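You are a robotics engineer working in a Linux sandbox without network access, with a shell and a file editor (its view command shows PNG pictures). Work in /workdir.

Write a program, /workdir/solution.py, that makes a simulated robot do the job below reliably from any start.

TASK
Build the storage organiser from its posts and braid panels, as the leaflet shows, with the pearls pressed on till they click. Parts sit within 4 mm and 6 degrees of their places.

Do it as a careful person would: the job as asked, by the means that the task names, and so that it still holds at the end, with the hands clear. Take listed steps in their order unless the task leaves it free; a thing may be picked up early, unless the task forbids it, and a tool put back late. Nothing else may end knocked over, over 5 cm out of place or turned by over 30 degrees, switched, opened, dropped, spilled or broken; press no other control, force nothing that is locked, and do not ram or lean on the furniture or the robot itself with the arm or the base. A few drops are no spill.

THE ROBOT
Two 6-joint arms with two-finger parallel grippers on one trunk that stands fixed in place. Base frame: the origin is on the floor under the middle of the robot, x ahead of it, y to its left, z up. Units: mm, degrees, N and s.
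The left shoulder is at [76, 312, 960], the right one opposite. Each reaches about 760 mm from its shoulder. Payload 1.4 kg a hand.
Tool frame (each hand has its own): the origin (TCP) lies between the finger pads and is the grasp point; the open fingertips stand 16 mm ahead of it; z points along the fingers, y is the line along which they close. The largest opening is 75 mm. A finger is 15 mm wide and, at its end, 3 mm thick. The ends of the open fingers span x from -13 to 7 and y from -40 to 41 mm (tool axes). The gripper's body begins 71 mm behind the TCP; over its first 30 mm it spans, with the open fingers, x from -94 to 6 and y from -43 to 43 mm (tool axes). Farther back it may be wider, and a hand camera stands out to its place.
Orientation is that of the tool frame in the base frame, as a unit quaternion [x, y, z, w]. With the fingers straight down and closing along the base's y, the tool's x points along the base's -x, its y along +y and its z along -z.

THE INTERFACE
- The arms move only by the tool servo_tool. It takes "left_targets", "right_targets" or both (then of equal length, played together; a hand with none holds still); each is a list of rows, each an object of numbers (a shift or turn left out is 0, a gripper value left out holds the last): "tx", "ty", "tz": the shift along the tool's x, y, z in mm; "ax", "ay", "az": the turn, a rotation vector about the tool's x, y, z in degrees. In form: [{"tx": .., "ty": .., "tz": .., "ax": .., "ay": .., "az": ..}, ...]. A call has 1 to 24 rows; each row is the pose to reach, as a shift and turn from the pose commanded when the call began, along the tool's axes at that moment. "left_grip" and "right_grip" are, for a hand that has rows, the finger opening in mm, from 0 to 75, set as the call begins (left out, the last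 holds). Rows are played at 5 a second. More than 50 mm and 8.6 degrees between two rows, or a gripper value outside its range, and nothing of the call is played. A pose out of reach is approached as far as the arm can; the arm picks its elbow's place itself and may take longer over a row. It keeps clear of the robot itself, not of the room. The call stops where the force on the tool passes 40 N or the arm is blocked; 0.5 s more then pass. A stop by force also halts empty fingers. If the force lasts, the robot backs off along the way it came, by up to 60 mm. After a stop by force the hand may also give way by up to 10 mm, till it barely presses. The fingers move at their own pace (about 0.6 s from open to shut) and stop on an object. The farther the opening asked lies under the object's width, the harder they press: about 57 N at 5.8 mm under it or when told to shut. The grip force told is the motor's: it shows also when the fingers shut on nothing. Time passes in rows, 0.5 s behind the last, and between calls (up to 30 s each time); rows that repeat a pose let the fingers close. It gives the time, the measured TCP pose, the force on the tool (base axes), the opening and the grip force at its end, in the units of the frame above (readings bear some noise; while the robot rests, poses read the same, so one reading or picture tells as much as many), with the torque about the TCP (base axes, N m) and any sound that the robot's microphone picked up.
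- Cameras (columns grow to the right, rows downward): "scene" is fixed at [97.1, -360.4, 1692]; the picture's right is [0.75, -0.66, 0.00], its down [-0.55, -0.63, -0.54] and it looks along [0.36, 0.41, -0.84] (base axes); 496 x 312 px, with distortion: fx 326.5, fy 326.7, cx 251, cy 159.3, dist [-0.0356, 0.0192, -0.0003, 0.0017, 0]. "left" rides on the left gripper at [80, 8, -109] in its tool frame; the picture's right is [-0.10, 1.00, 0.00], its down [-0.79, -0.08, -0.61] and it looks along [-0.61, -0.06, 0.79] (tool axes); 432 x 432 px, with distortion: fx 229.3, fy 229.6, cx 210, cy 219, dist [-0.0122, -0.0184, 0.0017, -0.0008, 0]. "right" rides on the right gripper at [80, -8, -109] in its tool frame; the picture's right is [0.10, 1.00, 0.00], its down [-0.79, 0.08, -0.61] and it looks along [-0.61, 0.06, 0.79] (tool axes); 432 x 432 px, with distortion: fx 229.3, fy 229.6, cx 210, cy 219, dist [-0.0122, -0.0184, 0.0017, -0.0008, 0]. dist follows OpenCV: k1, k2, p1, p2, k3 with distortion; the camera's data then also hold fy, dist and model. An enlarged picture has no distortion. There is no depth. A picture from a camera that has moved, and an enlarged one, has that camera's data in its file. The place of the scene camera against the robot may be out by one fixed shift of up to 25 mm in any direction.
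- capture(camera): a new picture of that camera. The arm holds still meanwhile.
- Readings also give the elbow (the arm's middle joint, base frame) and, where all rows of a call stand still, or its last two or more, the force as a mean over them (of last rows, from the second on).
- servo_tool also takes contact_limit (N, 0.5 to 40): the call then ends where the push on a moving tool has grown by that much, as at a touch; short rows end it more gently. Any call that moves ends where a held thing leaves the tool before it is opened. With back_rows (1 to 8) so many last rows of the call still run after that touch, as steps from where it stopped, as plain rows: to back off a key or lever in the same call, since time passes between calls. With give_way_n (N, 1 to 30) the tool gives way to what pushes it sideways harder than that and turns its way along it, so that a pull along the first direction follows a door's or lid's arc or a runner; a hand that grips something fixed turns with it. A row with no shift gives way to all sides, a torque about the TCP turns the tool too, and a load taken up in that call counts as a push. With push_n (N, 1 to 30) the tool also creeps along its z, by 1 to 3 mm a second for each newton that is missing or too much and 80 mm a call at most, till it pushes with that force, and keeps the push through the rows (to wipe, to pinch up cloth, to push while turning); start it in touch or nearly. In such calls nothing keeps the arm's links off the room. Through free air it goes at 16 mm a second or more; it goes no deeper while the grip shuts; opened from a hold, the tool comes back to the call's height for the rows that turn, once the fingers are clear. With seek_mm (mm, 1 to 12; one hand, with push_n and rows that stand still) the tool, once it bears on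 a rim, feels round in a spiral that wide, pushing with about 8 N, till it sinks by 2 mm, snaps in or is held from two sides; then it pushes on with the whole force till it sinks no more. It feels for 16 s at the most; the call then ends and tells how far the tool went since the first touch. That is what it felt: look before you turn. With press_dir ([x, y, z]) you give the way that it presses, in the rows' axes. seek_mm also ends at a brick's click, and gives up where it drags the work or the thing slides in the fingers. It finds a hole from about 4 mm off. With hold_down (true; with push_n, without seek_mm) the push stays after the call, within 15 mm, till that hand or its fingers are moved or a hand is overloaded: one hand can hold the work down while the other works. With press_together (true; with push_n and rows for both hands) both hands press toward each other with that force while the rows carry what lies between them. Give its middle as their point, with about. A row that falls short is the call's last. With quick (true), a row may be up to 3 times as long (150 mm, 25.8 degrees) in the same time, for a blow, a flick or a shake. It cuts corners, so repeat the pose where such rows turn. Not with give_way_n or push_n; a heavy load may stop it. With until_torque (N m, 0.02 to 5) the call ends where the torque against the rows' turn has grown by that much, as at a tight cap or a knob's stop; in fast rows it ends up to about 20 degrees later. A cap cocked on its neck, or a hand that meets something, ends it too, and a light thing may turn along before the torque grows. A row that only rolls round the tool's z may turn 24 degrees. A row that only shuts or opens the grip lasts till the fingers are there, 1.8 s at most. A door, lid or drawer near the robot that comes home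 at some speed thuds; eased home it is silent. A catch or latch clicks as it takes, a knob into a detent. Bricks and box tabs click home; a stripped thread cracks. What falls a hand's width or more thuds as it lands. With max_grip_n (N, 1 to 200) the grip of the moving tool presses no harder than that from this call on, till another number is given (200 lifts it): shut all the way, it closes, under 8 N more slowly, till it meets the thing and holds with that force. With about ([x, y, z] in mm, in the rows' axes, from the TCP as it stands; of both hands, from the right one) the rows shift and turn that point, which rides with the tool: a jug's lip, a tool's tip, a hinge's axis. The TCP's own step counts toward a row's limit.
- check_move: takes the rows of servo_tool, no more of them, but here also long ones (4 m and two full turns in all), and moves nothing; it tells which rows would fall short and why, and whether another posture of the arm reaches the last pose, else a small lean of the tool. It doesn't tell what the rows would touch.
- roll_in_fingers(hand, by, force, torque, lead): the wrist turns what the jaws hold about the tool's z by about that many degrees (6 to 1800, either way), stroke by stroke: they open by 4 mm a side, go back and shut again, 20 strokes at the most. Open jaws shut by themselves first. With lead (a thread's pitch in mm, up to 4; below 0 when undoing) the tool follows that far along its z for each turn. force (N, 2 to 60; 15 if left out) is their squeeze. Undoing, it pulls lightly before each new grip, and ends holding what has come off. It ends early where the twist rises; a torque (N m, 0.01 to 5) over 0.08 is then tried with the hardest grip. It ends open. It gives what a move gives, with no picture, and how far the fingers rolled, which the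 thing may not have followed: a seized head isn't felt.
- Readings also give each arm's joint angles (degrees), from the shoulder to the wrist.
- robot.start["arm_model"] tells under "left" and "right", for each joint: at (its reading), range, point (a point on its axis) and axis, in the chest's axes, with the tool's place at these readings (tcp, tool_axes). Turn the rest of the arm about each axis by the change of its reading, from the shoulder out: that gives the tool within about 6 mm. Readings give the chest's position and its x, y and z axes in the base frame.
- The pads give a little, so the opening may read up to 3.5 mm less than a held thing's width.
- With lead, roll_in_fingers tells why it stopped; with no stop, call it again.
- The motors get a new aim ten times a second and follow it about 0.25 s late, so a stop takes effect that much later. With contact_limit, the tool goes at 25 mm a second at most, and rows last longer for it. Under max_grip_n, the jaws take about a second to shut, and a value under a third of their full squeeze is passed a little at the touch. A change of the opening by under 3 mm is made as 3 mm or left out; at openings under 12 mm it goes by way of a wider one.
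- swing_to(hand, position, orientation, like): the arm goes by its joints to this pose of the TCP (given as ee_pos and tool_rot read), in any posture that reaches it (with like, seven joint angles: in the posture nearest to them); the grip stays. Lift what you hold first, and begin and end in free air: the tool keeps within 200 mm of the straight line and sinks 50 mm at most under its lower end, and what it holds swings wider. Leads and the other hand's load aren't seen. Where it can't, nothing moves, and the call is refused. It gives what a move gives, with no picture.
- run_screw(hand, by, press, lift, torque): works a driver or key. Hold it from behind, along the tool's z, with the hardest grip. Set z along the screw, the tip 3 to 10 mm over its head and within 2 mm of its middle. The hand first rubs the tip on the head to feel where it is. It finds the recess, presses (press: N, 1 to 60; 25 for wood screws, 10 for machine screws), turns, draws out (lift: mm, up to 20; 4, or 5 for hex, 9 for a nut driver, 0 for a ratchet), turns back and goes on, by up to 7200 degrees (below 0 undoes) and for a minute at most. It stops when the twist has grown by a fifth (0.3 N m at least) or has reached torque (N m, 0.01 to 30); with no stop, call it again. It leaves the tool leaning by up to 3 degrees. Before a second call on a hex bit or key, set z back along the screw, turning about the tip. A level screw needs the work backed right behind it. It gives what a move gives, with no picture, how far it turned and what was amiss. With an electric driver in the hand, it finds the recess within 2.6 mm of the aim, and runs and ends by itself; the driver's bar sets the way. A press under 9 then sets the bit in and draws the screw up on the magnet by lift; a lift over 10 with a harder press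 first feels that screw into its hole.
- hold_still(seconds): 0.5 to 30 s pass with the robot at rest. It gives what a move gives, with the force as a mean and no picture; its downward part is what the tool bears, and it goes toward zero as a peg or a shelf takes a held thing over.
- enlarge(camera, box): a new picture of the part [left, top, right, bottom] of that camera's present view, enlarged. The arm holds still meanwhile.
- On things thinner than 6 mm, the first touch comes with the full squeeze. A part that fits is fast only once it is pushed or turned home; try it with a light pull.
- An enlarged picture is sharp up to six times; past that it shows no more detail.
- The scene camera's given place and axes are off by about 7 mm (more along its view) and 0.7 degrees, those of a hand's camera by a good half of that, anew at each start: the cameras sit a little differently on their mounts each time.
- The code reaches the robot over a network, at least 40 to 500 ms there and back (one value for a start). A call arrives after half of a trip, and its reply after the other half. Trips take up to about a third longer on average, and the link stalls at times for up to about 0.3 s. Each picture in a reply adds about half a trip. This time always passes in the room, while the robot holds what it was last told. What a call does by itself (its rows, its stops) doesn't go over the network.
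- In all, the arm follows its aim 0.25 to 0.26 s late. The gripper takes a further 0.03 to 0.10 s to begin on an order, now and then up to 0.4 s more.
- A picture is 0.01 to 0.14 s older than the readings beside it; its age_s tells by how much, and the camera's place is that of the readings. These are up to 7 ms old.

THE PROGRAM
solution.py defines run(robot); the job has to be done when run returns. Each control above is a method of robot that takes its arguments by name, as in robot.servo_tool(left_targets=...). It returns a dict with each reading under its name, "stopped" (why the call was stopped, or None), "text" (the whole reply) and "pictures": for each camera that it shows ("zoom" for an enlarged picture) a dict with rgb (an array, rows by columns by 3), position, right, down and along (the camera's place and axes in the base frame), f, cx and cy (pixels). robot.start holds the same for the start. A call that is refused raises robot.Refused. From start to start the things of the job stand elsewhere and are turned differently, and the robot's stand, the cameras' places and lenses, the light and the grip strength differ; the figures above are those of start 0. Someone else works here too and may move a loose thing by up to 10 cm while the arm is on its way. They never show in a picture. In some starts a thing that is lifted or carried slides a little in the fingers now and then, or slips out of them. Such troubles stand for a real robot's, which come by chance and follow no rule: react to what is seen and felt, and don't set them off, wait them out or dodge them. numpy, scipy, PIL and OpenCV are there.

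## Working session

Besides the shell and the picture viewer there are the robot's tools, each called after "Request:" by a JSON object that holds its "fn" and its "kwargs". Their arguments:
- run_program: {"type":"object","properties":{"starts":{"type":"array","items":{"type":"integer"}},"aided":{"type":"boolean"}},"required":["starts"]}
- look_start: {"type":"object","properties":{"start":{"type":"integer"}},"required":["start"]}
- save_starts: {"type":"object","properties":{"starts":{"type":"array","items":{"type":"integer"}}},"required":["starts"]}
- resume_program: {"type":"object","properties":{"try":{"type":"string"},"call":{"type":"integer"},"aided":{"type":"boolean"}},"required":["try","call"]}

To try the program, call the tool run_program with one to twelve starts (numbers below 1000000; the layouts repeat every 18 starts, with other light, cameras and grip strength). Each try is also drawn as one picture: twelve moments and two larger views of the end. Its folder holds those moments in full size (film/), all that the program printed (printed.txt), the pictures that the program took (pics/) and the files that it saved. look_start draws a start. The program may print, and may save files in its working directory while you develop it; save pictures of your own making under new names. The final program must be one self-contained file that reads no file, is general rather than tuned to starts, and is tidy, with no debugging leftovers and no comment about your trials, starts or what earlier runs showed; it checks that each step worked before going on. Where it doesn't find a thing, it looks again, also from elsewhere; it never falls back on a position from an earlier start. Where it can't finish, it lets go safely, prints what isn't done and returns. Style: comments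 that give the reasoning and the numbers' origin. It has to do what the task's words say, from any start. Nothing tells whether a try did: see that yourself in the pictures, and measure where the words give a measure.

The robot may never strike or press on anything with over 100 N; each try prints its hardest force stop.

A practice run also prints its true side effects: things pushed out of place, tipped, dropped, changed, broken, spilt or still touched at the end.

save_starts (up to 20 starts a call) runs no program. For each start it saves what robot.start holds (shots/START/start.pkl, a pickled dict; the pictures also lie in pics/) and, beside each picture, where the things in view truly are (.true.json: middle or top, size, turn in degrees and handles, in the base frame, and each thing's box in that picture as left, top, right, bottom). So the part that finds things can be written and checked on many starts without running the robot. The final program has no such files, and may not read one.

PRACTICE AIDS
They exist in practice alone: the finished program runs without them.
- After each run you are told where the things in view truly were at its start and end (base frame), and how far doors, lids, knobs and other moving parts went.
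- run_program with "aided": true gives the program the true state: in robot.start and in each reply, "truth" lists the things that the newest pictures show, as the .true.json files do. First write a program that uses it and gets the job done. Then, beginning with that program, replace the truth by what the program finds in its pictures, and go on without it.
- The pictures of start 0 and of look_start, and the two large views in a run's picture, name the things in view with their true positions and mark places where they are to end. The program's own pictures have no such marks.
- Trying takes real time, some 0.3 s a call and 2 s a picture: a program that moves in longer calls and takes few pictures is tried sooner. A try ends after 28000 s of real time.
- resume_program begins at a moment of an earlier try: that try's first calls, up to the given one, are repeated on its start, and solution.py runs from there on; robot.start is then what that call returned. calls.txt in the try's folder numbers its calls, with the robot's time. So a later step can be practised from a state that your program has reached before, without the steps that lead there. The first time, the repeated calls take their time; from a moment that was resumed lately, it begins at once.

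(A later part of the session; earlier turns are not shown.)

```bash
cd /workdir; cat src/c_vision.py src/d_kin.py
```

```text
# ---------------------------------------------------------------- seeing


class Body:
    """A rigid thing whose pose can be fitted. A hand is a body that carries a camera."""

    def __init__(self, shape, frame, kind=""):
        self.shape, self.pose, self.kind = shape, frame, kind
        self.shade = self.moves = 0
        self.stand = None        # for a panel or the divider, the stand that holds it upright
        self.home = frame        # where a part rested before it was taken


class Picture:
    """One picture, taken from hand (a Body) by the camera at mount in the tool's frame."""

    def __init__(self, raw):
        self.rgb = np.array(raw["rgb"], np.uint8)
        self.focal = np.array([raw["f"], raw.get("fy", raw["f"])])
        self.centre = np.array([raw["cx"], raw["cy"]])
        self.dist = raw.get("dist")
        axes = np.array([raw["right"], raw["down"], raw["along"]]).T
        self.read = pose(raw["position"], Rotation.from_matrix(axes).as_matrix())
        self.hand = self.mount = self.side = None

    @property
    def camera(self):
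        return self.hand.pose @ self.mount

    def pixels(self, points):
        """Where points, given in the camera's frame, appear."""
        xy = points[..., :2] / np.maximum(points[..., 2:], 5)
        if self.dist is not None:
            k1, k2, p1, p2 = self.dist[:4]
            x, y = xy[..., 0], xy[..., 1]
            r2 = np.minimum(x * x + y * y, 2.2)
            gain = 1 + k1 * r2 + k2 * r2 * r2
            xy = np.stack([x * gain + 2 * p1 * x * y + p2 * (r2 + 2 * x * x),
                           y * gain + p1 * (r2 + 2 * y * y) + 2 * p2 * x * y], -1)
        return xy * self.focal + self.centre

    def project(self, points):
        return self.pixels(apply(inv(self.camera), points))

    def inside(self, uv, border=3):
        limit = np.array(self.rgb.shape[1::-1]) - 1 - border
        return ((uv > border) & (uv < limit)).all(-1)

    def sample(self, uv, image=None):
        image = self.rgb if image is None else image
        flat_uv = np.clip(uv.reshape(-1, 2), -9, 9999).astype(np.float32)
        count = len(flat_uv)
        grid = np.resize(flat_uv, (count // 1024 + 1, 1024, 2))
        out = cv2.remap(image, grid, None, cv2.INTER_LINEAR, borderMode=cv2.BORDER_REPLICATE)
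        return out.reshape(-1, image.shape[2])[:count].reshape(uv.shape[:-1] + image.shape[2:]).astype(np.float32)

    def hidden(self, points, bodies, grow=0.8):
        """Which points are out of sight behind the fingers or these bodies."""
        eye = self.camera[:3, 3]
        out = np.zeros(len(points), bool)
        for body in [self.hand, *bodies]:
            frame = inv(body.pose)
            local_eye, local = apply(frame, eye), apply(frame, points)
            near = body.shape.bounds.hides(local_eye, local, grow) & ~out
            if near.any():
                out[near] = np.any([solid.hides(local_eye, local[near], grow) for solid in body.shape.solids], 0)
        return out

    def visible_edges(self, body, others):
        rows = body.shape.edges(apply(inv(body.pose), self.camera[:3, 3]))
        points = apply(body.pose, rows[:, :3])
        local = apply(inv(self.camera), points)
        keep = self.inside(self.pixels(local)) & (local[:, 2] > 20)
        if body is not self.hand:
            keep[keep] = ~self.hidden(points[keep], [o for o in others if o is not body])
        return rows[keep]

    def normals(self, frame, rows):
        """Pixels and edge normals of a body's edge samples, the body being at frame."""
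        local = inv(self.camera) @ frame
        uv = self.pixels(apply(local, rows[:, :3]))
        along = unit(self.pixels(apply(local, rows[:, :3] + 0.2 * rows[:, 3:6])) - uv)
        return uv, np.c_[along[:, 1], -along[:, 0]]

    def find_edges(self, uv, normal, polarity, reach):
        """The likeliest edge within reach (px) along each normal, and its contrast."""
        offsets = np.arange(-np.ceil(reach) - 2, np.ceil(reach) + 2.01, 0.5)
        grid = uv[:, None] + offsets[None, :, None] * normal[:, None]
        along = np.c_[-normal[:, 1], normal[:, 0]][:, None]
        profile = sum(self.sample(grid + k * along) for k in (-1.5, -0.5, 0.5, 1.5)) / 4
        step = profile[:, 4:] + profile[:, 3:-1] - profile[:, 1:-3] - profile[:, :-4]
        size = np.linalg.norm(step, axis=2)
        size[step.sum(2) * polarity[:, None] < 0] = 0
        peak = (size[:, 1:-1] >= size[:, :-2]) & (size[:, 1:-1] > size[:, 2:])
        contrast = peak * size[:, 1:-1] / (profile.sum(2)[:, 3:-3] + 120)
        offsets = offsets[3:-3]
        best = np.argmax(np.sqrt(contrast) * np.exp(-0.5 * (offsets / reach) ** 2), 1)
        row = np.arange(len(best))
        a, b, c = (size[row, best + k] for k in range(3))
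        found = offsets[best] + 0.25 * np.clip((a - c) / np.minimum(a - 2 * b + c, -1e-6), -1, 1)
        return uv + found[:, None] * normal, contrast[row, best]

    @functools.lru_cache(30)
    def edge_map(self, blur):
        """The local structure tensor of the log colours, which lighting leaves much alone."""
        log = cv2.GaussianBlur(np.log(np.float32(self.rgb) + 30), (0, 0), max(0.7, 0.5 * blur))
        gx, gy = (cv2.Sobel(log, cv2.CV_32F, *d, scale=max(1, blur ** 0.5) / 8) for d in ((1, 0), (0, 1)))
        tensor = np.dstack([(gx * gx).sum(2), (gx * gy).sum(2), (gy * gy).sum(2)])
        return cv2.GaussianBlur(tensor, (0, 0), 0.7 * blur)

    def edge_score(self, uv, normal, blur):
        """From 0 to 1: how clearly an edge with this normal passes through each pixel."""
        xx, xy, yy = np.moveaxis(self.sample(uv, self.edge_map(round(max(blur, 0.5) * 2) / 2)), -1, 0)
        nx, ny = normal[..., 0], normal[..., 1]
        across = np.maximum(xx * nx * nx + 2 * xy * nx * ny + yy * ny * ny, 0)
        strength = np.maximum(np.sqrt(across) - 1.5 * np.sqrt(np.maximum(xx + yy - across, 0)), 0)
        return strength / (strength + 0.06) * self.inside(uv)

    def tints(self):
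        """From 0 to 255, how far each pixel stands out from those round it: as wood or gold, as a leaf, as a board."""
        red, green, blue = np.moveaxis(np.log(cv2.GaussianBlur(np.float32(self.rgb), (0, 0), 1) + 10), -1, 0)

        def peaks(cue, angle):
            size = int(self.focal[0] * np.radians(angle))
            return cv2.morphologyEx(cue, cv2.MORPH_TOPHAT, np.ones((size, size), np.uint8))
        warm, broad = (peaks(np.minimum(red - blue, 2 * (green - blue)), angle) for angle in (12, 32))
        leaf = np.maximum(peaks(red - green - np.maximum(green - blue, 0), 4), 1.5 * peaks(green - red, 4) - 0.15)
        return np.uint8(255 * np.sqrt(np.clip(np.dstack([warm, leaf, broad]) - 0.15, 0, 0.7) / 0.7))

    def leaf_match(self, body, shifts, others):
        """For each shift of a body, how many of the points on its leaves show red or green; and of how many."""
        eye, points = apply(inv(body.pose), self.camera[:3, 3]), body.shape.leaves
        points = apply(body.pose, points[points[:, 0] * unit(eye)[0] > 0.8])
        if len(points):
            points = points[self.inside(self.project(points)) & ~self.hidden(points, [o for o in others if o is not body])]
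        if not len(points):
            return np.zeros(len(shifts)), 0
        red, green, _ = np.moveaxis(np.log(self.sample(self.project(points + shifts[:, None])) + 10), -1, 0)
        return np.clip(np.maximum(red - green - 0.5, green - red - 0.2) / 0.4, 0, 1).sum(1), len(points)

    def bleached(self, panels):
        """A copy in which the leaves of these panels are grey, so that they are not taken for those of another."""
        mask = np.zeros(self.rgb.shape[:2], np.uint8)
        for panel in panels:
            corners = apply(inv(self.camera) @ panel.pose, LEAF_PATCH)
            if corners[:, 2].min() > 30:
                cv2.fillConvexPoly(mask, cv2.convexHull(np.int32(np.clip(self.pixels(corners), -2000, 2000))), 1)
        twin = copy.copy(self)
        twin.rgb = np.where(mask[..., None], self.rgb.max(2, keepdims=True), self.rgb)
        vars(twin).pop("tints", None)
        return twin

    def scale(self, point):
        """Pixels per mm at a point."""
        return self.focal[0] / max(apply(inv(self.camera), point)[2], 30)


class Fit:
    """Fits the poses of bodies and hands to the edges in pictures, held by soft ties."""

    def __init__(self, pictures, others=()):
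        self.pictures, self.others = list(pictures), list(others)
        self.free, self.shown, self.ties = [], [], []
        self.counts, self.support, self.information = {}, {}, None

    def tie(self, body, sigma, frame=None, to=None, axes=None, shown=True):
        """body lies at frame (on the body to, else in the room) within sigma.

        sigma holds three shifts and three turns, along the axes of the pose axes, which is
        given in the body's own frame.
        """
        if frame is None:
            frame = body.pose if to is None else inv(to.pose) @ body.pose
        self.ties.append((body, to, frame, np.eye(4) if axes is None else axes, np.array(sigma, float)))
        if body not in self.free:
            self.free.append(body)
            if shown:
                self.shown.append(body)
        return self

    def tie_hands(self, shift=0.7, angle=0.15):
        """The calibrated arm is good to about this much (its gears' play remains)."""
        for hand in {id(p.hand): p.hand for p in self.pictures}.values():
            self.tie(hand, [shift] * 3 + [angle] * 3, shown=False)
        return self

    def slot(self, body):
        return slice(6 * self.free.index(body), 6 * self.free.index(body) + 6)

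    def measure(self, reach):
        found = []
        for picture in self.pictures:
            for body in self.shown:
                rows = picture.visible_edges(body, self.shown + self.others)
                if len(rows):
                    scale = picture.scale(apply(body.pose, rows[:, :3].mean(0)))
                    pixels = float(np.clip(reach * scale, 1.5, 25))
                    uv, normal = picture.normals(body.pose, rows)
                    edge, contrast = picture.find_edges(uv, normal, rows[:, 6], pixels)
                    found.append((picture, body, rows[:, :3], edge, normal, contrast, pixels, scale))
        return found

    def step(self, found):
        size = 6 * len(self.free)
        matrix, gradient = np.zeros((size, size)), np.zeros(size)
        self.counts = {body: np.zeros(2) for body in self.shown}
        for picture, body, points, edge, normal, contrast, pixels, scale in found:
            to_camera = inv(picture.camera) @ body.pose
            local = apply(to_camera, points)
            miss = ((picture.pixels(local) - edge) * normal).sum(1)
            slope = np.c_[normal, -(normal * local[:, :2]).sum(1) / local[:, 2]] * picture.focal[0] / local[:, 2:]
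            rows = np.zeros((len(miss), size))
            in_body = slope @ to_camera[:3, :3]
            rows[:, self.slot(body)] = np.c_[in_body, np.radians(np.cross(points, in_body))]
            if picture.hand in self.free:
                in_hand = slope @ picture.mount[:3, :3].T
                lever = apply(picture.mount, local)
                rows[:, self.slot(picture.hand)] -= np.c_[in_hand, np.radians(np.cross(lever, in_hand))]
            # Samples on one edge share their errors, so each counts as rather noisy.
            noise = np.hypot(0.45, 0.2 * scale)
            weight = np.clip(contrast / 0.08 - 0.25, 0, 1) / (1 + (miss / (0.55 * pixels)) ** 2) ** 2 / noise ** 2
            matrix += rows.T @ (weight[:, None] * rows)
            gradient += rows.T @ (weight * miss)
            self.counts[body] += ((contrast > 0.03) & (np.abs(miss) < max(0.7, 0.4 * scale))).sum(), len(miss)
        self.support = {body: self.borne_out([body]) for body in self.shown}
        self.information = matrix.copy()
        for body, to, frame, axes, sigma in self.ties:
            relative = body.pose if to is None else inv(to.pose) @ body.pose
            miss = six_of(inv(frame @ axes) @ relative @ axes) / sigma
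            rows = np.zeros((6, size))
            rows[:, self.slot(body)] = adjoint(inv(axes)) / sigma[:, None]
            if to in self.free:
                rows[:, self.slot(to)] = -adjoint(inv(relative @ axes)) / sigma[:, None]
            matrix += rows.T @ rows
            gradient += rows.T @ miss
        change = -np.linalg.solve(matrix, gradient)
        for body in self.free:
            body.pose = body.pose @ pose6(change[self.slot(body)])

    def borne_out(self, bodies):
        """The share and the number of these bodies' edge samples that the pictures confirm."""
        good, total = sum(self.counts[body] for body in bodies)
        return good / max(total, 1), int(good)

    def solve(self, reaches=(2.5, 1.5, 0.9, 0.6)):
        """reaches: how far (mm) to look for each edge, pass by pass."""
        for reach in reaches:
            found = self.measure(reach)
            for _ in range(3):
                self.step(found)
        return self


def adjoint(frame):
    """Carries a small motion (mm, degrees) from a frame's axes to those of its parent."""
    rot = frame[:3, :3]
    out = np.zeros((6, 6))
    out[:3, :3] = out[3:, 3:] = rot
    out[:3, 3:] = np.radians(np.cross(frame[:3, 3], rot.T).T)
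    return out


def best_shift(pictures, bodies, shifts, step, others=()):
    """The shift at which some bodies, moved together, match the pictures best, and its score."""
    total, count = np.zeros(len(shifts)), 10
    for picture, body in itertools.product(pictures, bodies):
        rows = picture.visible_edges(body, others)
        rows = rows[::max(1, len(rows) // 130)]
        if len(rows) >= 8:
            _, normal = picture.normals(body.pose, rows)
            points = apply(body.pose, rows[:, :3])
            blur = 0.4 * step * picture.scale(points.mean(0))
            total += picture.edge_score(picture.project(points + shifts[:, None]), normal[None], blur).sum(1)
            vivid, points = picture.leaf_match(body, shifts, others)
            total, count = total + 2 * vivid, count + len(rows) + 2 * points
    # Among equals, the smallest shift wins.
    index = np.argmax(total - 0.01 * np.linalg.norm(shifts, axis=1))
    return shifts[index], total[index] / count


def search(pictures, body, frames, shifts, step, others=()):
    """Moves body to the best of the frames, each tried at all shifts; returns the score."""
    best = (-1.0, body.pose)
    for body.pose in frames:
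        shift, score = best_shift(pictures, [body], shifts, step, others)
        if score > best[0]:
            best = (score, shifted(body.pose, shift))
    body.pose = best[1]
    return best[0]


def grid(reach, step, first=EX, second=EY, second_reach=None):
    """Shifts that cover a rectangle."""
    a, b = (np.linspace(-r, r, 2 * int(round(r / step)) + 1)
            for r in (reach, reach if second_reach is None else second_reach))
    return (a[:, None, None] * first + b[None, :, None] * second).reshape(-1, 3)


def across_sight(picture, point, reach, step):
    """Shifts that cover a cube round a point, coarsely along the line of sight."""
    sight = unit(point - picture.camera[:3, 3])
    first = unit(np.cross(sight, picture.camera[:3, 1]))
    plane = grid(reach, step, first, np.cross(sight, first))
    return np.vstack([plane + depth * sight for depth in np.linspace(-reach, reach, 2 * int(reach / 5) + 1) * (reach >= 5)])


# ---------------------------------------------------------------- the arms' geometry
# side is +1 for the left arm and -1 for the right. The six moving joints' axes, points and
# ranges are those of robot.start["arm_model"], turned to the posture REST.

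REST = np.array([0.0, 0, 90, 0, 90, 0])
RANGE = np.array([[-148, 173], [-88, 118], [2, 175], [-88, 88], [2, 178], [-118, 118]], float)
WRIST_STOP = 79.5      # whatever its reading, the wrist's first joint truly bends no farther than about 80 degrees
JOINT_POINTS = np.array([(60, 0, 960), (80, 0, 960), (80, 0, 1224), (325, 0, 1284),
                         (399, 0, 1284), (399, 0, 1284)], float)
UPPER_ARM, FOREARM, ELBOW_BEND = 264.0, np.hypot(245, 60), np.arctan2(60, 245)
WRIST_LINK, TOOL_LENGTH, TOOL_OFFSET = 74.0, 166.3, 44.0
WRIST = np.array([-TOOL_OFFSET, 0, -TOOL_LENGTH - WRIST_LINK])     # its first joint, in the tool's frame


def chain(side, joints):
    """The tool's pose, and each joint's axis and point."""
    frame, axes, points = np.eye(4), [], []
    for axis, point, angle in zip((-side * EZ, EY, EY, EY, side * EZ, -side * EX),
                                  JOINT_POINTS + 300 * side * EY, joints - REST):
        axes.append(frame[:3, :3] @ axis)
        points.append(apply(frame, point))
        rot = turn(axis * angle)
        frame = frame @ pose(point - rot @ point, rot)
    tool = pose((399 + TOOL_LENGTH, 300 * side, 1284 - TOOL_OFFSET), turn((0, 90, 0)))
    return frame @ tool, np.array(axes), np.array(points)


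def joints_for(side, tool):
    """The elbow-up posture for a pose; out of reach, the elbow comes out straight."""
    rot = tool[:3, :3]
    wrist = tool[:3, 3] - TOOL_LENGTH * rot[:, 2] - TOOL_OFFSET * rot[:, 0] - (60, 300 * side, 960)
    swing = np.arctan2(wrist[1], wrist[0])
    local = turn((0, 0, -np.degrees(swing))) @ rot
    pitch = np.arctan2(-local[2, 2], local[0, 2])
    sway = np.arcsin(np.clip(local[1, 2], -1, 1))
    across = (turn((0, np.degrees(pitch), 0)) @ turn((0, 0, np.degrees(sway)))).T @ local[:, 0]
    out = np.hypot(*wrist[:2]) - 20 - WRIST_LINK * np.cos(pitch)
    up = wrist[2] + WRIST_LINK * np.sin(pitch)
    cosine = (out ** 2 + up ** 2 - UPPER_ARM ** 2 - FOREARM ** 2) / (2 * UPPER_ARM * FOREARM)
    bend = np.arccos(np.clip(cosine, -1, 1))
    shoulder = np.arctan2(out, up) - np.arctan2(FOREARM * np.sin(bend), UPPER_ARM + FOREARM * np.cos(bend))
    elbow = bend + ELBOW_BEND
    return np.degrees([-side * swing, shoulder, elbow, pitch + np.pi / 2 - shoulder - elbow,
                       np.pi / 2 + side * sway, -side * np.arctan2(across[1], -across[2])])


def trunk_gap(joints):
    """How far the hand is ahead of the robot's trunk; check_move finds its front at x = 172 at most."""
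    tool = chain(1, joints)[0]
    return (hand_points(75) @ tool[0, :3]).min() + tool[0, 3] - 176


def motor_points(side, tool):
    """The motor of the wrist's second joint stands out by 92 mm, square to the hand and away from the shoulder."""
    wrist = apply(tool, (-TOOL_OFFSET, 0, -TOOL_LENGTH))
    axis = unit(np.cross(tool[:3, 2], np.cross(EZ, wrist - (60, 300 * side, 0))))
    rim = circle(wrist, axis, 33, 8)[:, :3]
    return np.vstack([rim + out * axis for out in (45, 68, 92)])


def camera_mount(side):
    """Where the hand's camera is meant to sit, in the tool's frame."""
    axes = [[-0.0974 * side, -0.787, -0.6092], [0.9952, -0.077 * side, -0.0597 * side], [0, -0.6122, 0.7907]]
    return pose((80.1, 7.8 * side, -109.6), Rotation.from_matrix(axes).as_matrix())


def hand_shape(opening):
    """The fingers and the gripper's body as the hand's own camera sees them."""
    solids, segments = [box(-94, 8, -62, 62, -130, -64)], []
    for sign in (-1, 1):
        def at(x, y, z):
            return x, sign * (opening / 2 + y), z
        solids.append(Solid([at(x, y, z) for x, z, thick in
                             [(6.5, 15, 2), (-8, 15, 2), (-46, -42, 2), (8, -54, 22), (8, -72, 23), (-60, -72, 23)]
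                             for y in (0, thick)]))
        segments += [(at(-11.7, 0, 10), at(-38.1, 0, -30), -sign), (at(7, 1.9, 11), at(7, 5.6, -10), sign),
                     (at(7, 7.1, -16), at(7.5, 19.9, -48), sign)] + [(at(5.8, 0.2, 14), at(5.8, 1.4, 14), sign)] * 2
    shape = Shape(solids, [], 0)
    shape.outline = Shape([], segments, 2.5)
    return shape


@functools.lru_cache(64)
def hand_points(opening):
    """Points on the fingers, the gripper's body, the wrist, and the camera with its rod."""
    # A finger's back runs at 45 degrees from its tip to the body; it is thinnest there.
    finger = [(x, opening / 2 + y, z)
              for z, thick in [(16, 2.5), (7, 3), (-3, 4.5), (-14, 7), (-26, 11), (-38, 16), (-50, 21), (-66, 23)]
              for x in np.linspace(z - 24, 7, 4 - z // 12) for y in (0, thick if x > z - 16 else 3)]
    body = [(x, y, -71) for x in np.linspace(-94, 6, 7) for y in np.linspace(-43, 43, 6)]
    wrist = [circle(np.array([-TOOL_OFFSET, 0, z]), EZ, 36, 10)[:, :3] for z in (-105, -135, -165, -195)]
    rod = [(x, 0, -120) for x in range(0, 80, 12)]
    camera = [(x, y, z) for x, z in [(72, -115), (80, -109), (88, -103), (94, -111), (100, -119)]
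              for y in (-19, -9, 0, 9, 19)]
    return np.vstack([finger, np.array(finger) * (1, -1, 1), body, *wrist, rod, camera])


# The fingers, the body with the wrist, and the camera, as things for the other hand to keep clear of.
HAND_BOXES = [Shape([solid], [], 0) for solid in (box(-60, 8, -50, 50, -64, 16), box(-94, 8, -62, 62, -260, -64),
                                                  box(8, 100, -20, 20, -130, -100))]


def arms_gap(joints, other_joints, side):
    """About how far apart the two arms are, fingers aside; the robot stops them at some 35 mm of this measure."""
    def balls(side, joints):
        tool, _, points = chain(side, joints)
        links = np.vstack([np.linspace(a, b, 6) for a, b in zip(points[1:4], points[2:5])])
        hand = np.r_[apply(tool, hand_points(75)[hand_points(75)[:, 2] < -70]), motor_points(side, tool)]
        return np.r_[links, hand], np.r_[np.full(len(links), 45), np.zeros(len(hand))]
    (centres, radii), (other_centres, other_radii) = balls(side, joints), balls(-side, other_joints)
    return (cdist(centres, other_centres) - radii[:, None] - other_radii).min()


class ArmErrors:
    """What lies between an arm's readings and its true pose: six joint offsets, a shift and lean
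    of its root, a small pose error of the hand and a sag of the three pitch joints."""

    SIGMA = np.array([1.2, 2.5, 3, 4, 1.5, 3, 12, 8, 6, 0.6, 0.6, 0.2, 1, 1, 1, 0.3, 0.3, 0.3, 0.8, 0.8, 0.8])

    def __init__(self, side, values):
        self.side, self.values = side, values
        root = pose((60, 300 * side, 960))
        self.root, self.hand = root @ pose6(values[6:12]) @ inv(root), pose6(values[12:18])

    def offsets(self, joints):
        links = np.sin(np.radians(np.cumsum(joints[1:4]))) * (UPPER_ARM, FOREARM, 120)
        levers = np.cumsum(links[::-1])[::-1] / 300
        return self.values[:6] + np.r_[0, self.values[18:] * levers, 0, 0]

    def true(self, joints):
        return self.root @ chain(self.side, joints + self.offsets(joints))[0] @ self.hand

    def joints(self, tool):
        """The readings at which the tool truly stands at this pose."""
        joints = joints_for(self.side, inv(self.root) @ tool @ inv(self.hand))
        return joints - self.offsets(joints - self.values[:6])


class Calibration:
    """Learns both arms' errors, and each drilled plate's x, y and yaw, from pictures of the plates."""

    def __init__(self):
        self.errors = {side: ArmErrors(side, np.zeros(len(ArmErrors.SIGMA))) for side in (1, -1)}
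        self.mount = {side: camera_mount(side) for side in (1, -1)}
        self.plates, self.sightings = {}, []

    def place(self, picture):
        """Gives a picture the best known pose of its camera."""
        picture.mount = self.mount[picture.side]
        picture.joints = joints_for(picture.side, picture.read @ inv(camera_mount(picture.side)))
        picture.hand.pose = self.errors[picture.side].true(picture.joints)
        return picture

    def add(self, picture, plate, information):
        """Notes where a picture shows a plate; information is the fit's, in the plate's axes."""
        self.plates.setdefault(plate.shape, np.array([*plate.pose[:2, 3], yaw_of(plate.pose)]))
        spread = np.linalg.inv(information + 1e-4 * np.eye(6)) + np.diag([0.5] * 3 + [0.1] * 3) ** 2
        self.sightings.append((picture.side, picture.joints, inv(picture.camera) @ plate.pose, plate.shape,
                               np.linalg.cholesky(np.linalg.inv(spread)).T))

    def plate(self, shape):
        x, y, yaw = self.plates[shape]
        return flat(x, y, BOARD_Z + shape.height, yaw)

    def solve(self, passes=1):
        shapes, count = list(self.plates), len(ArmErrors.SIGMA)
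        sigma = np.r_[ArmErrors.SIGMA, ArmErrors.SIGMA, np.full(3 * len(shapes), 1e4)]
        values = np.concatenate([self.errors[1].values, self.errors[-1].values, *self.plates.values()])
        for _ in range(passes):
            matrix, gradient = np.diag(sigma ** -2), values / sigma ** 2
            for side, joints, seen, shape, weight in self.sightings:
                used = np.r_[np.arange(count) + (count if side < 0 else 0),
                             2 * count + 3 * shapes.index(shape) + np.arange(3)]
                read = chain(side, joints)[0][:3, 3]

                def miss(part):
                    tool = ArmErrors(side, part[:count]).true(joints)
                    plate = flat(*part[count:-1], BOARD_Z + shape.height, part[-1])
                    # The readings are right to some millimetres, which pins the frame itself.
                    return np.r_[weight @ six_of(inv(tool @ self.mount[side] @ seen) @ plate),
                                 (tool[:3, 3] - read) / 20]

                now = miss(values[used])
                slope = np.array([miss(values[used] + 0.02 * d) - now for d in np.eye(len(used))]).T / 0.02
                trust = 1 / max(1.0, np.linalg.norm(now) / 5)
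                matrix[np.ix_(used, used)] += trust * slope.T @ slope
                gradient[used] += trust * slope.T @ now
            values = values - np.linalg.solve(matrix, gradient)
        self.errors = {1: ArmErrors(1, values[:count]), -1: ArmErrors(-1, values[count:2 * count])}
        self.plates = dict(zip(shapes, values[2 * count:].reshape(-1, 3)))

    def find_mount(self, pictures):
        """The fingers alone stay put in the median of a camera's pictures, and show where it sits."""
        median = copy.copy(pictures[0])
        median.rgb = np.float32(np.median([p.rgb for p in pictures], 0))
        median.hand, median.mount = Body(Shape([], [], 0), np.eye(4)), camera_mount(median.side)
        fingers, axes = Body(pictures[0].hand.shape.outline, np.eye(4)), median.mount[:3, :3].T
        search([median], fingers, [pose(axes[2] * depth) for depth in (-6, 0, 6)], grid(9, 1, *axes[:2]), 1)
        fit = Fit([median]).tie(fingers, [3, 3, 3, 0.25, 0.25, 0.25], np.eye(4), axes=median.mount).solve()
        self.mount[median.side] = inv(fingers.pose) @ median.mount
        return fit.support[fingers][0]
```

```bash
cd /workdir; cat src/e_arm.py src/f_plan.py
```

```text
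# ---------------------------------------------------------------- moving
# The joints stick and slip, in jumps of up to half a degree, so small corrections do not work.
# A pose is reached well only by a run-up that turns every joint the same way each time.

RUN_UP = np.array([0.7, -1.5, -1.2, 2.5, 2.5, 2.5])      # degrees; raises the hand by about 20 mm
RUN_UP_LAG = np.array([-0.07, 0.25, 0.13, -0.68, -0.36, -0.5])    # command minus reading after it
FRICTION = np.array([0.08, 0.3, 0.2, 0.55, 0.42, 0.5])   # degrees that a turning joint trails by
STIFFNESS = np.array([430.0, 430, 300, 10, 10, 10])      # N m per radian, from pressing on the table
WRIST_ONLY = np.array([0, 0, 0, 1, 1, 1])


class Trouble(Exception):
    """A step did not work; the job looks round again and goes on from what it finds."""


class Arm:
    """One arm with its hand and camera. Poses that come in and go out are true poses."""

    def __init__(self, robot, calibration, side):
        self.robot, self.calibration, self.side = robot, calibration, side
        self.name = "left" if side > 0 else "right"
        self.lens = [robot.start["pictures"][self.name][key] for key in ("f", "cx", "cy")]
        self.shoulder = JOINT_POINTS[0] + 300 * side * EY
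        self.lag, self.heard = RUN_UP_LAG.copy(), ""
        self.held = self.grasp = None        # the part in the fingers, and its pose in the tool's frame
        self.failed_at = []                  # poses of the tool at which steps have failed
        self.note(robot.start)
        self.command, self.in_step = self.joints, False
        self.home = pose((330, 400 * side, 995), tool_axes(0, 14))     # before its shoulder, out of the way

    def note(self, reply):
        self.reply = reply
        rot = Rotation.from_quat(reply[self.name + "_tool_rot"]).as_matrix()
        self.joints = joints_for(self.side, pose(reply[self.name + "_ee_pos"], rot))
        self.width = reply[self.name + "_width"]
        self.force = np.array(reply[self.name + "_ft_force"])
        self.heard += str(reply.get("heard") or "")

    @property
    def pose(self):
        return self.pose_at(self.joints)

    def pose_at(self, joints):
        return self.calibration.errors[self.side].true(joints)

    def joints_at(self, tool):
        return self.calibration.errors[self.side].joints(tool)

    def joint_room(self, joints):
        """Degrees left to the nearest limit; so count a nearly straight elbow, a locked wrist and the trunk."""
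        room = np.minimum(joints - RANGE[:, 0], RANGE[:, 1] - joints)
        room[3] = min(room[3], WRIST_STOP - abs(joints[3] + self.calibration.errors[self.side].values[3]))
        room = min(room.min(), 3 * room.min(), (joints[2] - 26) / 2, room[4] - 8)
        return min(room, trunk_gap(joints) / 2) if room > -4 else room

    def room(self, tool):
        return self.joint_room(self.joints_at(tool))

    def outline(self, tool, points):
        """Points that ride with the tool, and the wrist's motor, in the room."""
        return np.r_[apply(tool, points), motor_points(self.side, tool)]

    def row(self, start, end):
        return six_of(inv(chain(self.side, start)[0]) @ chain(self.side, end)[0])

    def cut(self, start, end):
        """A move of the joints in steps as short as the servo asks for."""
        for count in itertools.count(1):
            leg = np.linspace(start, end, count + 1)
            if all(np.linalg.norm(row[:3]) < 44 and np.linalg.norm(row[3:]) < 7.5 for row in map(self.row, leg, leg[1:])):
                return list(leg[1:])

    def play(self, commands, grip=None, **options):
        """Plays joint commands as rows of the servo."""
        path = [joints for start, end in zip([self.command, *commands], commands) for joints in self.cut(start, end)]
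        if grip is not None:
            options[self.name + "_grip"] = float(grip)
        while path:
            # Far from a call's start, a small turn would show as a large step between two rows.
            rows = list(itertools.takewhile(lambda row: np.linalg.norm(row[3:]) < 80,
                                            (self.row(self.command, joints) for joints in path[:24])))
            targets = [dict(zip(("tx", "ty", "tz", "ax", "ay", "az"), row.tolist())) for row in rows]
            self.note(self.robot.servo_tool(**{self.name + "_targets": targets}, **options))
            self.command, path = path[len(rows) - 1], path[len(rows):]
            if self.reply["stopped"] or "out of reach" in self.reply["text"]:
                self.command, self.in_step = self.joints, False
                raise Trouble("the %s arm did not get there: %s" % (self.name, self.reply["stopped"] or "out of reach"))

    def swing(self, joints):
        """A move in free air. Unlike rows it is absolute, so the command is known again after it."""
        read = chain(self.side, joints)[0]
        self.note(self.robot.swing_to(hand=self.name, position=read[:3, 3].tolist(),
                                      orientation=Rotation.from_matrix(read[:3, :3]).as_quat().tolist()))
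        self.command, self.in_step = joints, not self.reply["stopped"]

    def follow(self, path, rest=0, **options):
        """Goes through joint readings; each command leads by the joint's friction."""
        if min(map(self.joint_room, path)) < min(-4, self.joint_room(self.joints) - 1):
            raise Trouble("the way is out of the %s arm's reach" % self.name)
        steps = np.diff([self.joints, *path], axis=0)
        commands = [joints + FRICTION * np.clip(step / 0.1, -1, 1) for joints, step in zip(path, steps)]
        self.play(commands + commands[-1:] * rest, **options)

    def straight(self, start, end, step):
        change = turn_of(end[:3, :3] @ start[:3, :3].T)
        count = int(max(np.linalg.norm(end[:3, 3] - start[:3, 3]) / step, np.linalg.norm(change) / 5)) + 1
        return [self.joints_at(pose(start[:3, 3] + t * (end[:3, 3] - start[:3, 3]), turn(t * change) @ start[:3, :3]))
                for t in np.linspace(0, 1, count + 1)[1:]]

    def line(self, tool, step=15.0, **options):
        self.follow(self.straight(self.pose, tool, step), **options)

    def confirm(self, tool):
        """The wrist is so soft that it gives way to an obstacle long before the robot stops."""
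        if np.linalg.norm(self.pose[:3, 3] - tool[:3, 3]) > 13:
            raise Trouble("something holds the %s hand back" % self.name)

    def fingers(self, opening, **options):
        self.play([self.command] * 5, grip=opening, **options)

    def relax(self):
        """Takes the strain off the wrist, so that the hand stays put when it lets go."""
        self.play([np.where(WRIST_ONLY, self.joints, self.command)] * 2)

    def slopes(self, point):
        """How a point of the room that rides with the tool moves, in mm per degree of each joint."""
        tool, axes, points = chain(self.side, self.joints)
        back = self.pose @ inv(tool)
        return np.radians(np.cross(axes @ back[:3, :3].T, point - apply(back, points))).T

    def bias(self, point, force):
        """What to add to the joints' commands for the tool to push with force (N) at a point."""
        return np.degrees(np.degrees(self.slopes(point)).T @ force / 1000 / STIFFNESS)

    def dip(self, point, depth):
        """The turn of the shoulder that lowers a point. While it alone turns, nothing else slips."""
        return np.eye(6)[1] * depth / -self.slopes(point)[2, 1]

    def misses(self, contact, points):
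        """How far points of the tool would land from their places at contact after a dip."""
        now, goal = apply(self.pose, points), apply(contact, points)
        landing = self.joints + self.dip(now[0], now[0, 2] - goal[0, 2])
        return apply(self.pose_at(landing), points) - goal

    def poise(self, contact, points, gap, within):
        """Stops gap over contact, such that a dip takes the points there within so many mm."""
        for tried in range(7):
            goal = self.joints_at(contact) - self.dip(apply(contact, points[0]), gap)
            self.play([goal + self.lag + RUN_UP * share for share in (1, 1, 1, 0.67, 0.33, 0, 0)])
            self.lag = 0.5 * self.lag + 0.5 * np.clip(self.command - self.joints, -1.5, 1.5)
            miss = np.abs(self.misses(contact, points)[:, :2]).max()
            if miss < within * (1 + 0.15 * tried):
                break
        return miss

    def look(self, point=None, size=None, frame=None):
        """A picture; with point and size (mm), or a frame (pixels), an enlarged one of that spot."""
        if point is not None:
            focal, *centre = self.lens
            x, y, z = apply(inv(self.pose @ self.calibration.mount[self.side]), point)
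            half = int(np.clip(focal * size / 2 / z * (1 + (x * x + y * y) / z ** 2 / 2), 36, 215))
            u, v = np.clip(centre + focal * np.array([x, y]) / z, half, 431 - half)
            frame = [int(u) - half, int(v) - half, int(u) + half, int(v) + half]
        if frame:
            raw = self.robot.enlarge(camera=self.name, box=frame)["pictures"]["zoom"]
        else:
            raw = self.robot.capture(camera=self.name)["pictures"][self.name]
        picture = Picture(raw)
        picture.side, picture.hand = self.side, Body(hand_shape(self.width), np.eye(4))
        return self.calibration.place(picture)


# ---------------------------------------------------------------- planning

APPROACH = 42.0      # the hand stops this high over a grasp and looks
SLACK = 6.0          # a plan that is not cheaper by this much is not worth looking for


class Obstacles:
    """The bounding boxes of some bodies, over the table."""

    def __init__(self, bodies):
        self.frames = np.array([inv(b.pose @ pose(b.shape.centre)) for b in bodies])
        self.halves = np.array([b.shape.half for b in bodies])

    def distances(self, points):
        local = points @ self.frames[:, :3, :3].transpose(0, 2, 1) + self.frames[:, None, :3, 3]
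        out = np.abs(local) - self.halves[:, None]
        return (np.linalg.norm(np.maximum(out, 0), axis=2) + np.minimum(out.max(2), 0)).min(0)

    def clearance(self, points):
        return min(self.distances(points).min(), points[:, 2].min() - TABLE_Z)

    def hand_gap(self, arm, tools, opening):
        """The least gap round a hand at these poses; its fingertips may come 5 mm nearer the table."""
        points = hand_points(opening)
        return min(self.clearance(arm.outline(tool, points + 5 * tool[2, :3] * (points[:, 2:] > 0))) for tool in tools)


def backed(tool, distance):
    return tool @ pose((0, 0, -distance))


def short_of(tool):
    """Where a hand stops to look on its way to a grasp."""
    return backed(tool, APPROACH / max(0.6, -tool[2, 2]))


def raised(arm, tool, height):
    """The pose that much higher, drawn toward the shoulder where the arm would not reach it."""
    inward, best = unit((arm.shoulder - tool[:3, 3]) * (1, 1, 0)), (-np.inf, None)
    for pull in np.linspace(0, 1.5 * height, 16):
        higher = shifted(tool, height * EZ + pull * inward)
        best = max(best, (arm.room(higher), higher), key=lambda entry: entry[0])
        if best[0] > 0:
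            break
    return best[1]


def route(arm, goal, obstacles, points):
    """Up, across by the joints and down again, as low as leaves room; returns the three legs."""
    start, best = arm.pose, (-np.inf, None)

    def clearance(path):
        return min([obstacles.clearance(arm.outline(arm.pose_at(joints), points)) - 500 * (arm.joint_room(joints) < -4)
                    for joints in path], default=99)

    def round_trunk(joints):
        # Leaning the upper arm forward leaves the hand's axes, and so the wrist, as they are.
        leaning = [joints + degrees * np.array([0, 1, -1, 0, 0, 0]) for degrees in range(25)]
        return next((joints for joints in leaning if trunk_gap(joints) > 0), joints)

    ends = [[arm.straight(tool, raised(arm, tool, h), 20) if h else [] for h in (0, 30, 60, 100, 150)]
            for tool in (start, goal)]
    # A leg is blamed only for coming closer to things than its end has to be.
    needed = [min(clearance([arm.joints_at(tool)]) - 2, 15) for tool in (start, goal)]
    spare = [[clearance(leg) - need for leg in legs] for legs, need in zip(ends, needed)]
    for i, j in sorted(itertools.product(range(5), repeat=2), key=sum):
        up, down = [arm.joints] + ends[0][i], [arm.joints_at(goal)] + ends[1][j]
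        shift = np.linalg.norm(arm.pose_at(up[-1])[:3, 3] - arm.pose_at(down[-1])[:3, 3])
        count = int(max(shift / 30, np.abs(down[-1] - up[-1]).max() / 5)) + 3
        across = [up[-1] + (down[-1] - up[-1]) * (1 - np.cos(t)) / 2 for t in np.linspace(0, np.pi, count)]
        margin = min(spare[0][i], spare[1][j])
        if margin > best[0]:
            across[:-1] = map(round_trunk, across[:-1])
            margin = min(margin, clearance(across) - min(25, 4 + shift / 8))
        if margin > best[0]:
            best = (margin, (up[1:], across[1:], down[-2::-1]))
        if margin >= 0:
            break
    return best[1]


def is_upright(part):
    return lean_of(part.pose) < 30


def is_fallen(part):
    return part.shape in FLAT and not part.stand


class Grasp:
    """A way to take a part: the tool's pose, and the part's pose in the tool's frame once it is held.

    hold is a pose at the point to take: the hand comes from its z and closes along its y. Where the
    ground is near, sink tells how far the fingertips pass that point. A part turns to suit the
    fingers, so where the reach is short they may come in askew.
    """

    def __init__(self, frame, hold, width, sink, tilt, skew, side, cost):
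        if sink:
            hold = hold @ pose((12 * np.cos(np.radians(tilt)) + 8 * np.sin(np.radians(abs(tilt))) - sink) * EZ)
        self.tool, square_on = (backed(hold @ pose(rot=axes), 4 * bool(sink))
                                for axes in (tool_axes(skew, tilt, side), tool_axes(0, tilt)))
        self.held, self.width, self.cost = inv(square_on) @ frame, width, cost
        self.skew = abs(skew) + 2 * abs(side)
        self.opening = self.goal = self.goal_tool = None


def face_holds(frame, shape, quarters):
    """Holds of a flat part by its faces, from the edges that lie so many quarter turns from its top."""
    for quarter, yaw, y, depth in itertools.product(quarters, (90, -90), (0, -12, 12, -22, 22), (14, 7)):
        edge = frame @ pose(shape.centre, turn((90 * quarter, 0, 0)))
        # A panel is the same upside down.
        yield (edge @ pose(-shape.centre) if shape is PANEL and quarter == 2 else frame,
               edge @ flat(0, y, shape.half[2 - quarter % 2] - depth, yaw), 6, 0, abs(y) / 4 + 14 - depth)


def edge_holds(frame, shape):
    """Holds from a face: a panel by its top and foot, the divider by the bar over its slot."""
    z, width, aside = (PANEL_HEIGHT / 2, PANEL_HEIGHT, 22) if shape is PANEL else (DIVIDER_HEIGHT - 5, 10, 8)
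    for face, yaw, y, sink in itertools.product((90, -90), (90, -90), (0, -aside, aside), (9, PANEL_THICK)):
        yield frame, frame @ pose((0, y, z), turn((0, face, 0))) @ flat(0, 0, 0, yaw), width, sink, 19 - sink


def grasps(part):
    """The ways to take a part, the plainest first."""
    frame, upright = part.pose, is_upright(part)
    along = np.degrees(np.arctan2(frame[1, 2], frame[0, 2]))

    def from_above(z, yaw, width, cost):
        # Under a lying part's axis, 8 mm leave the fingertips 3 mm over the ground.
        return frame, flat(*apply(frame, z * EZ), yaw), width, 0 if upright else 8, cost

    tilts, skews, sides = range(-10 if upright else -35, 56 if upright else 46, 5), (0,), (0,)
    if part.shape in FLAT:
        holds = list(face_holds(frame, part.shape, (0,) if part.stand else range(4)))
        holds += [] if part.stand else edge_holds(frame, part.shape)
        tilts, skews, sides = range(-31, 54, 7), (0, 8, 16, 24), (0, 7, -7)
    elif part.shape is PEARL and upright:
        holds = [from_above(21, yaw, 23, 0) for yaw in range(0, 360, 20)]
    elif part.shape is PEARL:
        holds = [from_above(16, along + k, 23, 0) for k in (0, 180)] + [from_above(15, along + k, 30, 12) for k in (90, -90)]
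        skews = (0, 15)
    elif upright:
        holds = [from_above(z, yaw_of(frame) + k, 22, (z - 46) / 2) for k in (0, 90, 180, 270) for z in (46, 55)]
        skews = (0, 12, 24)
    else:
        holds = [from_above(z, along + k, 22, 0) for k in (0, 180) for z in (50, 33)]
        skews = (0, 12, 24, 34)
    ways = [(*hold, tilt, skew, side, cost + 1.5 * abs(skew) + 4 * abs(side) + abs(tilt - 18) / 3)
            for (*hold, cost), tilt in itertools.product(holds, tilts) if (hold[1][2, :3] @ tool_axes(0, tilt))[2] < -0.35
            for skew, side in itertools.product({sign * skew for skew in skews for sign in (1, -1)}, sides)]
    for way in sorted(ways, key=lambda way: way[-1]):
        grasp = Grasp(*way)
        # Between two edges there is little room to come in askew, and the divider's slot none for a finger's back.
        if not (part.shape in FLAT and way[3] and (grasp.skew > 8 or part.shape is DIVIDER and way[4] < -10)):
            yield grasp


def reach_cost(arm, tools, least=0.5):
    """Points for nearing the arm's limits, and for each time that a step has failed at the first pose."""
    room = np.inf
    for tool in tools:
        room = min(room, arm.room(tool))
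        if room < least:
            return np.inf
    failures = sum(np.abs(six_of(inv(failed) @ tools[0])).max() < 16 for failed in arm.failed_at)
    return 2 * max(0, 9 - room) + 5 * max(0, least + 3 - room) + 35 * failures


def gap_cost(gap):
    return np.inf if gap < -3 else 4 * max(0, 8 - gap) + 8 * max(0, 1 - gap)


def choose_goal(arm, grasp, goals, obstacles, limit=np.inf):
    """Gives a grasp its cheapest goal under a limit; returns the cost, which is infinite if there is none.

    goals(grasp) yields, for each way of putting the part down: what the step needs to know, the
    tool's poses on the way, and a cost. Costs are points for whatever makes a move less sure.
    """
    best = np.inf
    for goal, tools, cost in goals(grasp):
        if cost < limit:
            # Seen from close by, a place may turn out to lie some millimetres farther off.
            cost += reach_cost(arm, tools, least=2.5)
        if cost < limit:
            cost += gap_cost(obstacles.hand_gap(arm, tools, grasp.width + 12))
        if cost < limit:
            best = limit = cost
            grasp.goal, grasp.goal_tool = goal, tools[0]
    return best


def plan(arm, part, goals, obstacles):
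    """The cheapest grasp that takes part to one of the goals, or None."""
    best, best_cost = None, np.inf
    for grasp in grasps(part):
        if grasp.cost >= best_cost - SLACK:
            break
        approach = [grasp.tool, backed(grasp.tool, 20), short_of(grasp.tool)]
        grasp.cost += reach_cost(arm, [grasp.tool, approach[2], shifted(grasp.tool, 20 * EZ)])
        if grasp.cost >= best_cost - SLACK:
            continue
        for spare in (22, 14):
            opening = min(75, grasp.width + spare + grasp.skew / 2)
            extra = gap_cost(obstacles.hand_gap(arm, approach, opening)) + (22 - spare)
            if spare == 22 or extra < least:
                least, grasp.opening = extra, opening
            if least < 8:
                break
        grasp.cost += least
        if grasp.cost < best_cost:
            grasp.cost += choose_goal(arm, grasp, goals, obstacles, best_cost - grasp.cost)
        if grasp.cost < best_cost:
            best, best_cost = grasp, grasp.cost
    return best


@functools.lru_cache(2)
def offers(arm):
    """Poses before the trunk at which a hand, pointing toward the other, may offer a part; the roomiest first."""
    tools = [pose((x, y, z), tool_axes(-arm.side * azimuth, tilt) @ turn((0, 0, roll)))
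             for x, y, z, azimuth, tilt, roll in itertools.product(
                 (360, 430), (-50, 0, 50), (970, 1030), range(20, 141, 20), range(15, 91, 15), range(0, 360, 20))]
    rooms = np.array([arm.room(tool) for tool in tools])
    return [tools[k] for k in np.argsort(-rooms) if rooms[k] > 8]


def meeting(giver, grasp, taker, taking, obstacles):
    """A pose of the giver at which the taker can get its grasp (given in the part's frame), or None."""
    relative = grasp.held @ taking.tool
    own, other = hand_points(min(75, grasp.width + 14)), hand_points(taking.opening)
    # The hands' points lie about 12 mm apart, so at 16 mm the fingers are surely clear.
    for leaving, coming in ((0, 0), (0, 20), (0, 45), (20, 0), (45, 0)):
        if cdist(own - leaving * EZ, apply(backed(relative, coming), other)).min() < 16:
            return None
    for tool in offers(giver):
        tools = [tool @ backed(relative, distance) for distance in (0, 80)]
        if (tools[0][1, 2] * giver.side > 0.2 and all(taker.room(t) > 8 for t in tools) and giver.room(backed(tool, 80)) > 3
                and arms_gap(giver.joints_at(tool), taker.joints_at(tools[0]), giver.side) > 48
                and min(obstacles.hand_gap(taker, tools, 75), obstacles.hand_gap(giver, [tool], 75)) > 25):
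            return tool
    return None
```

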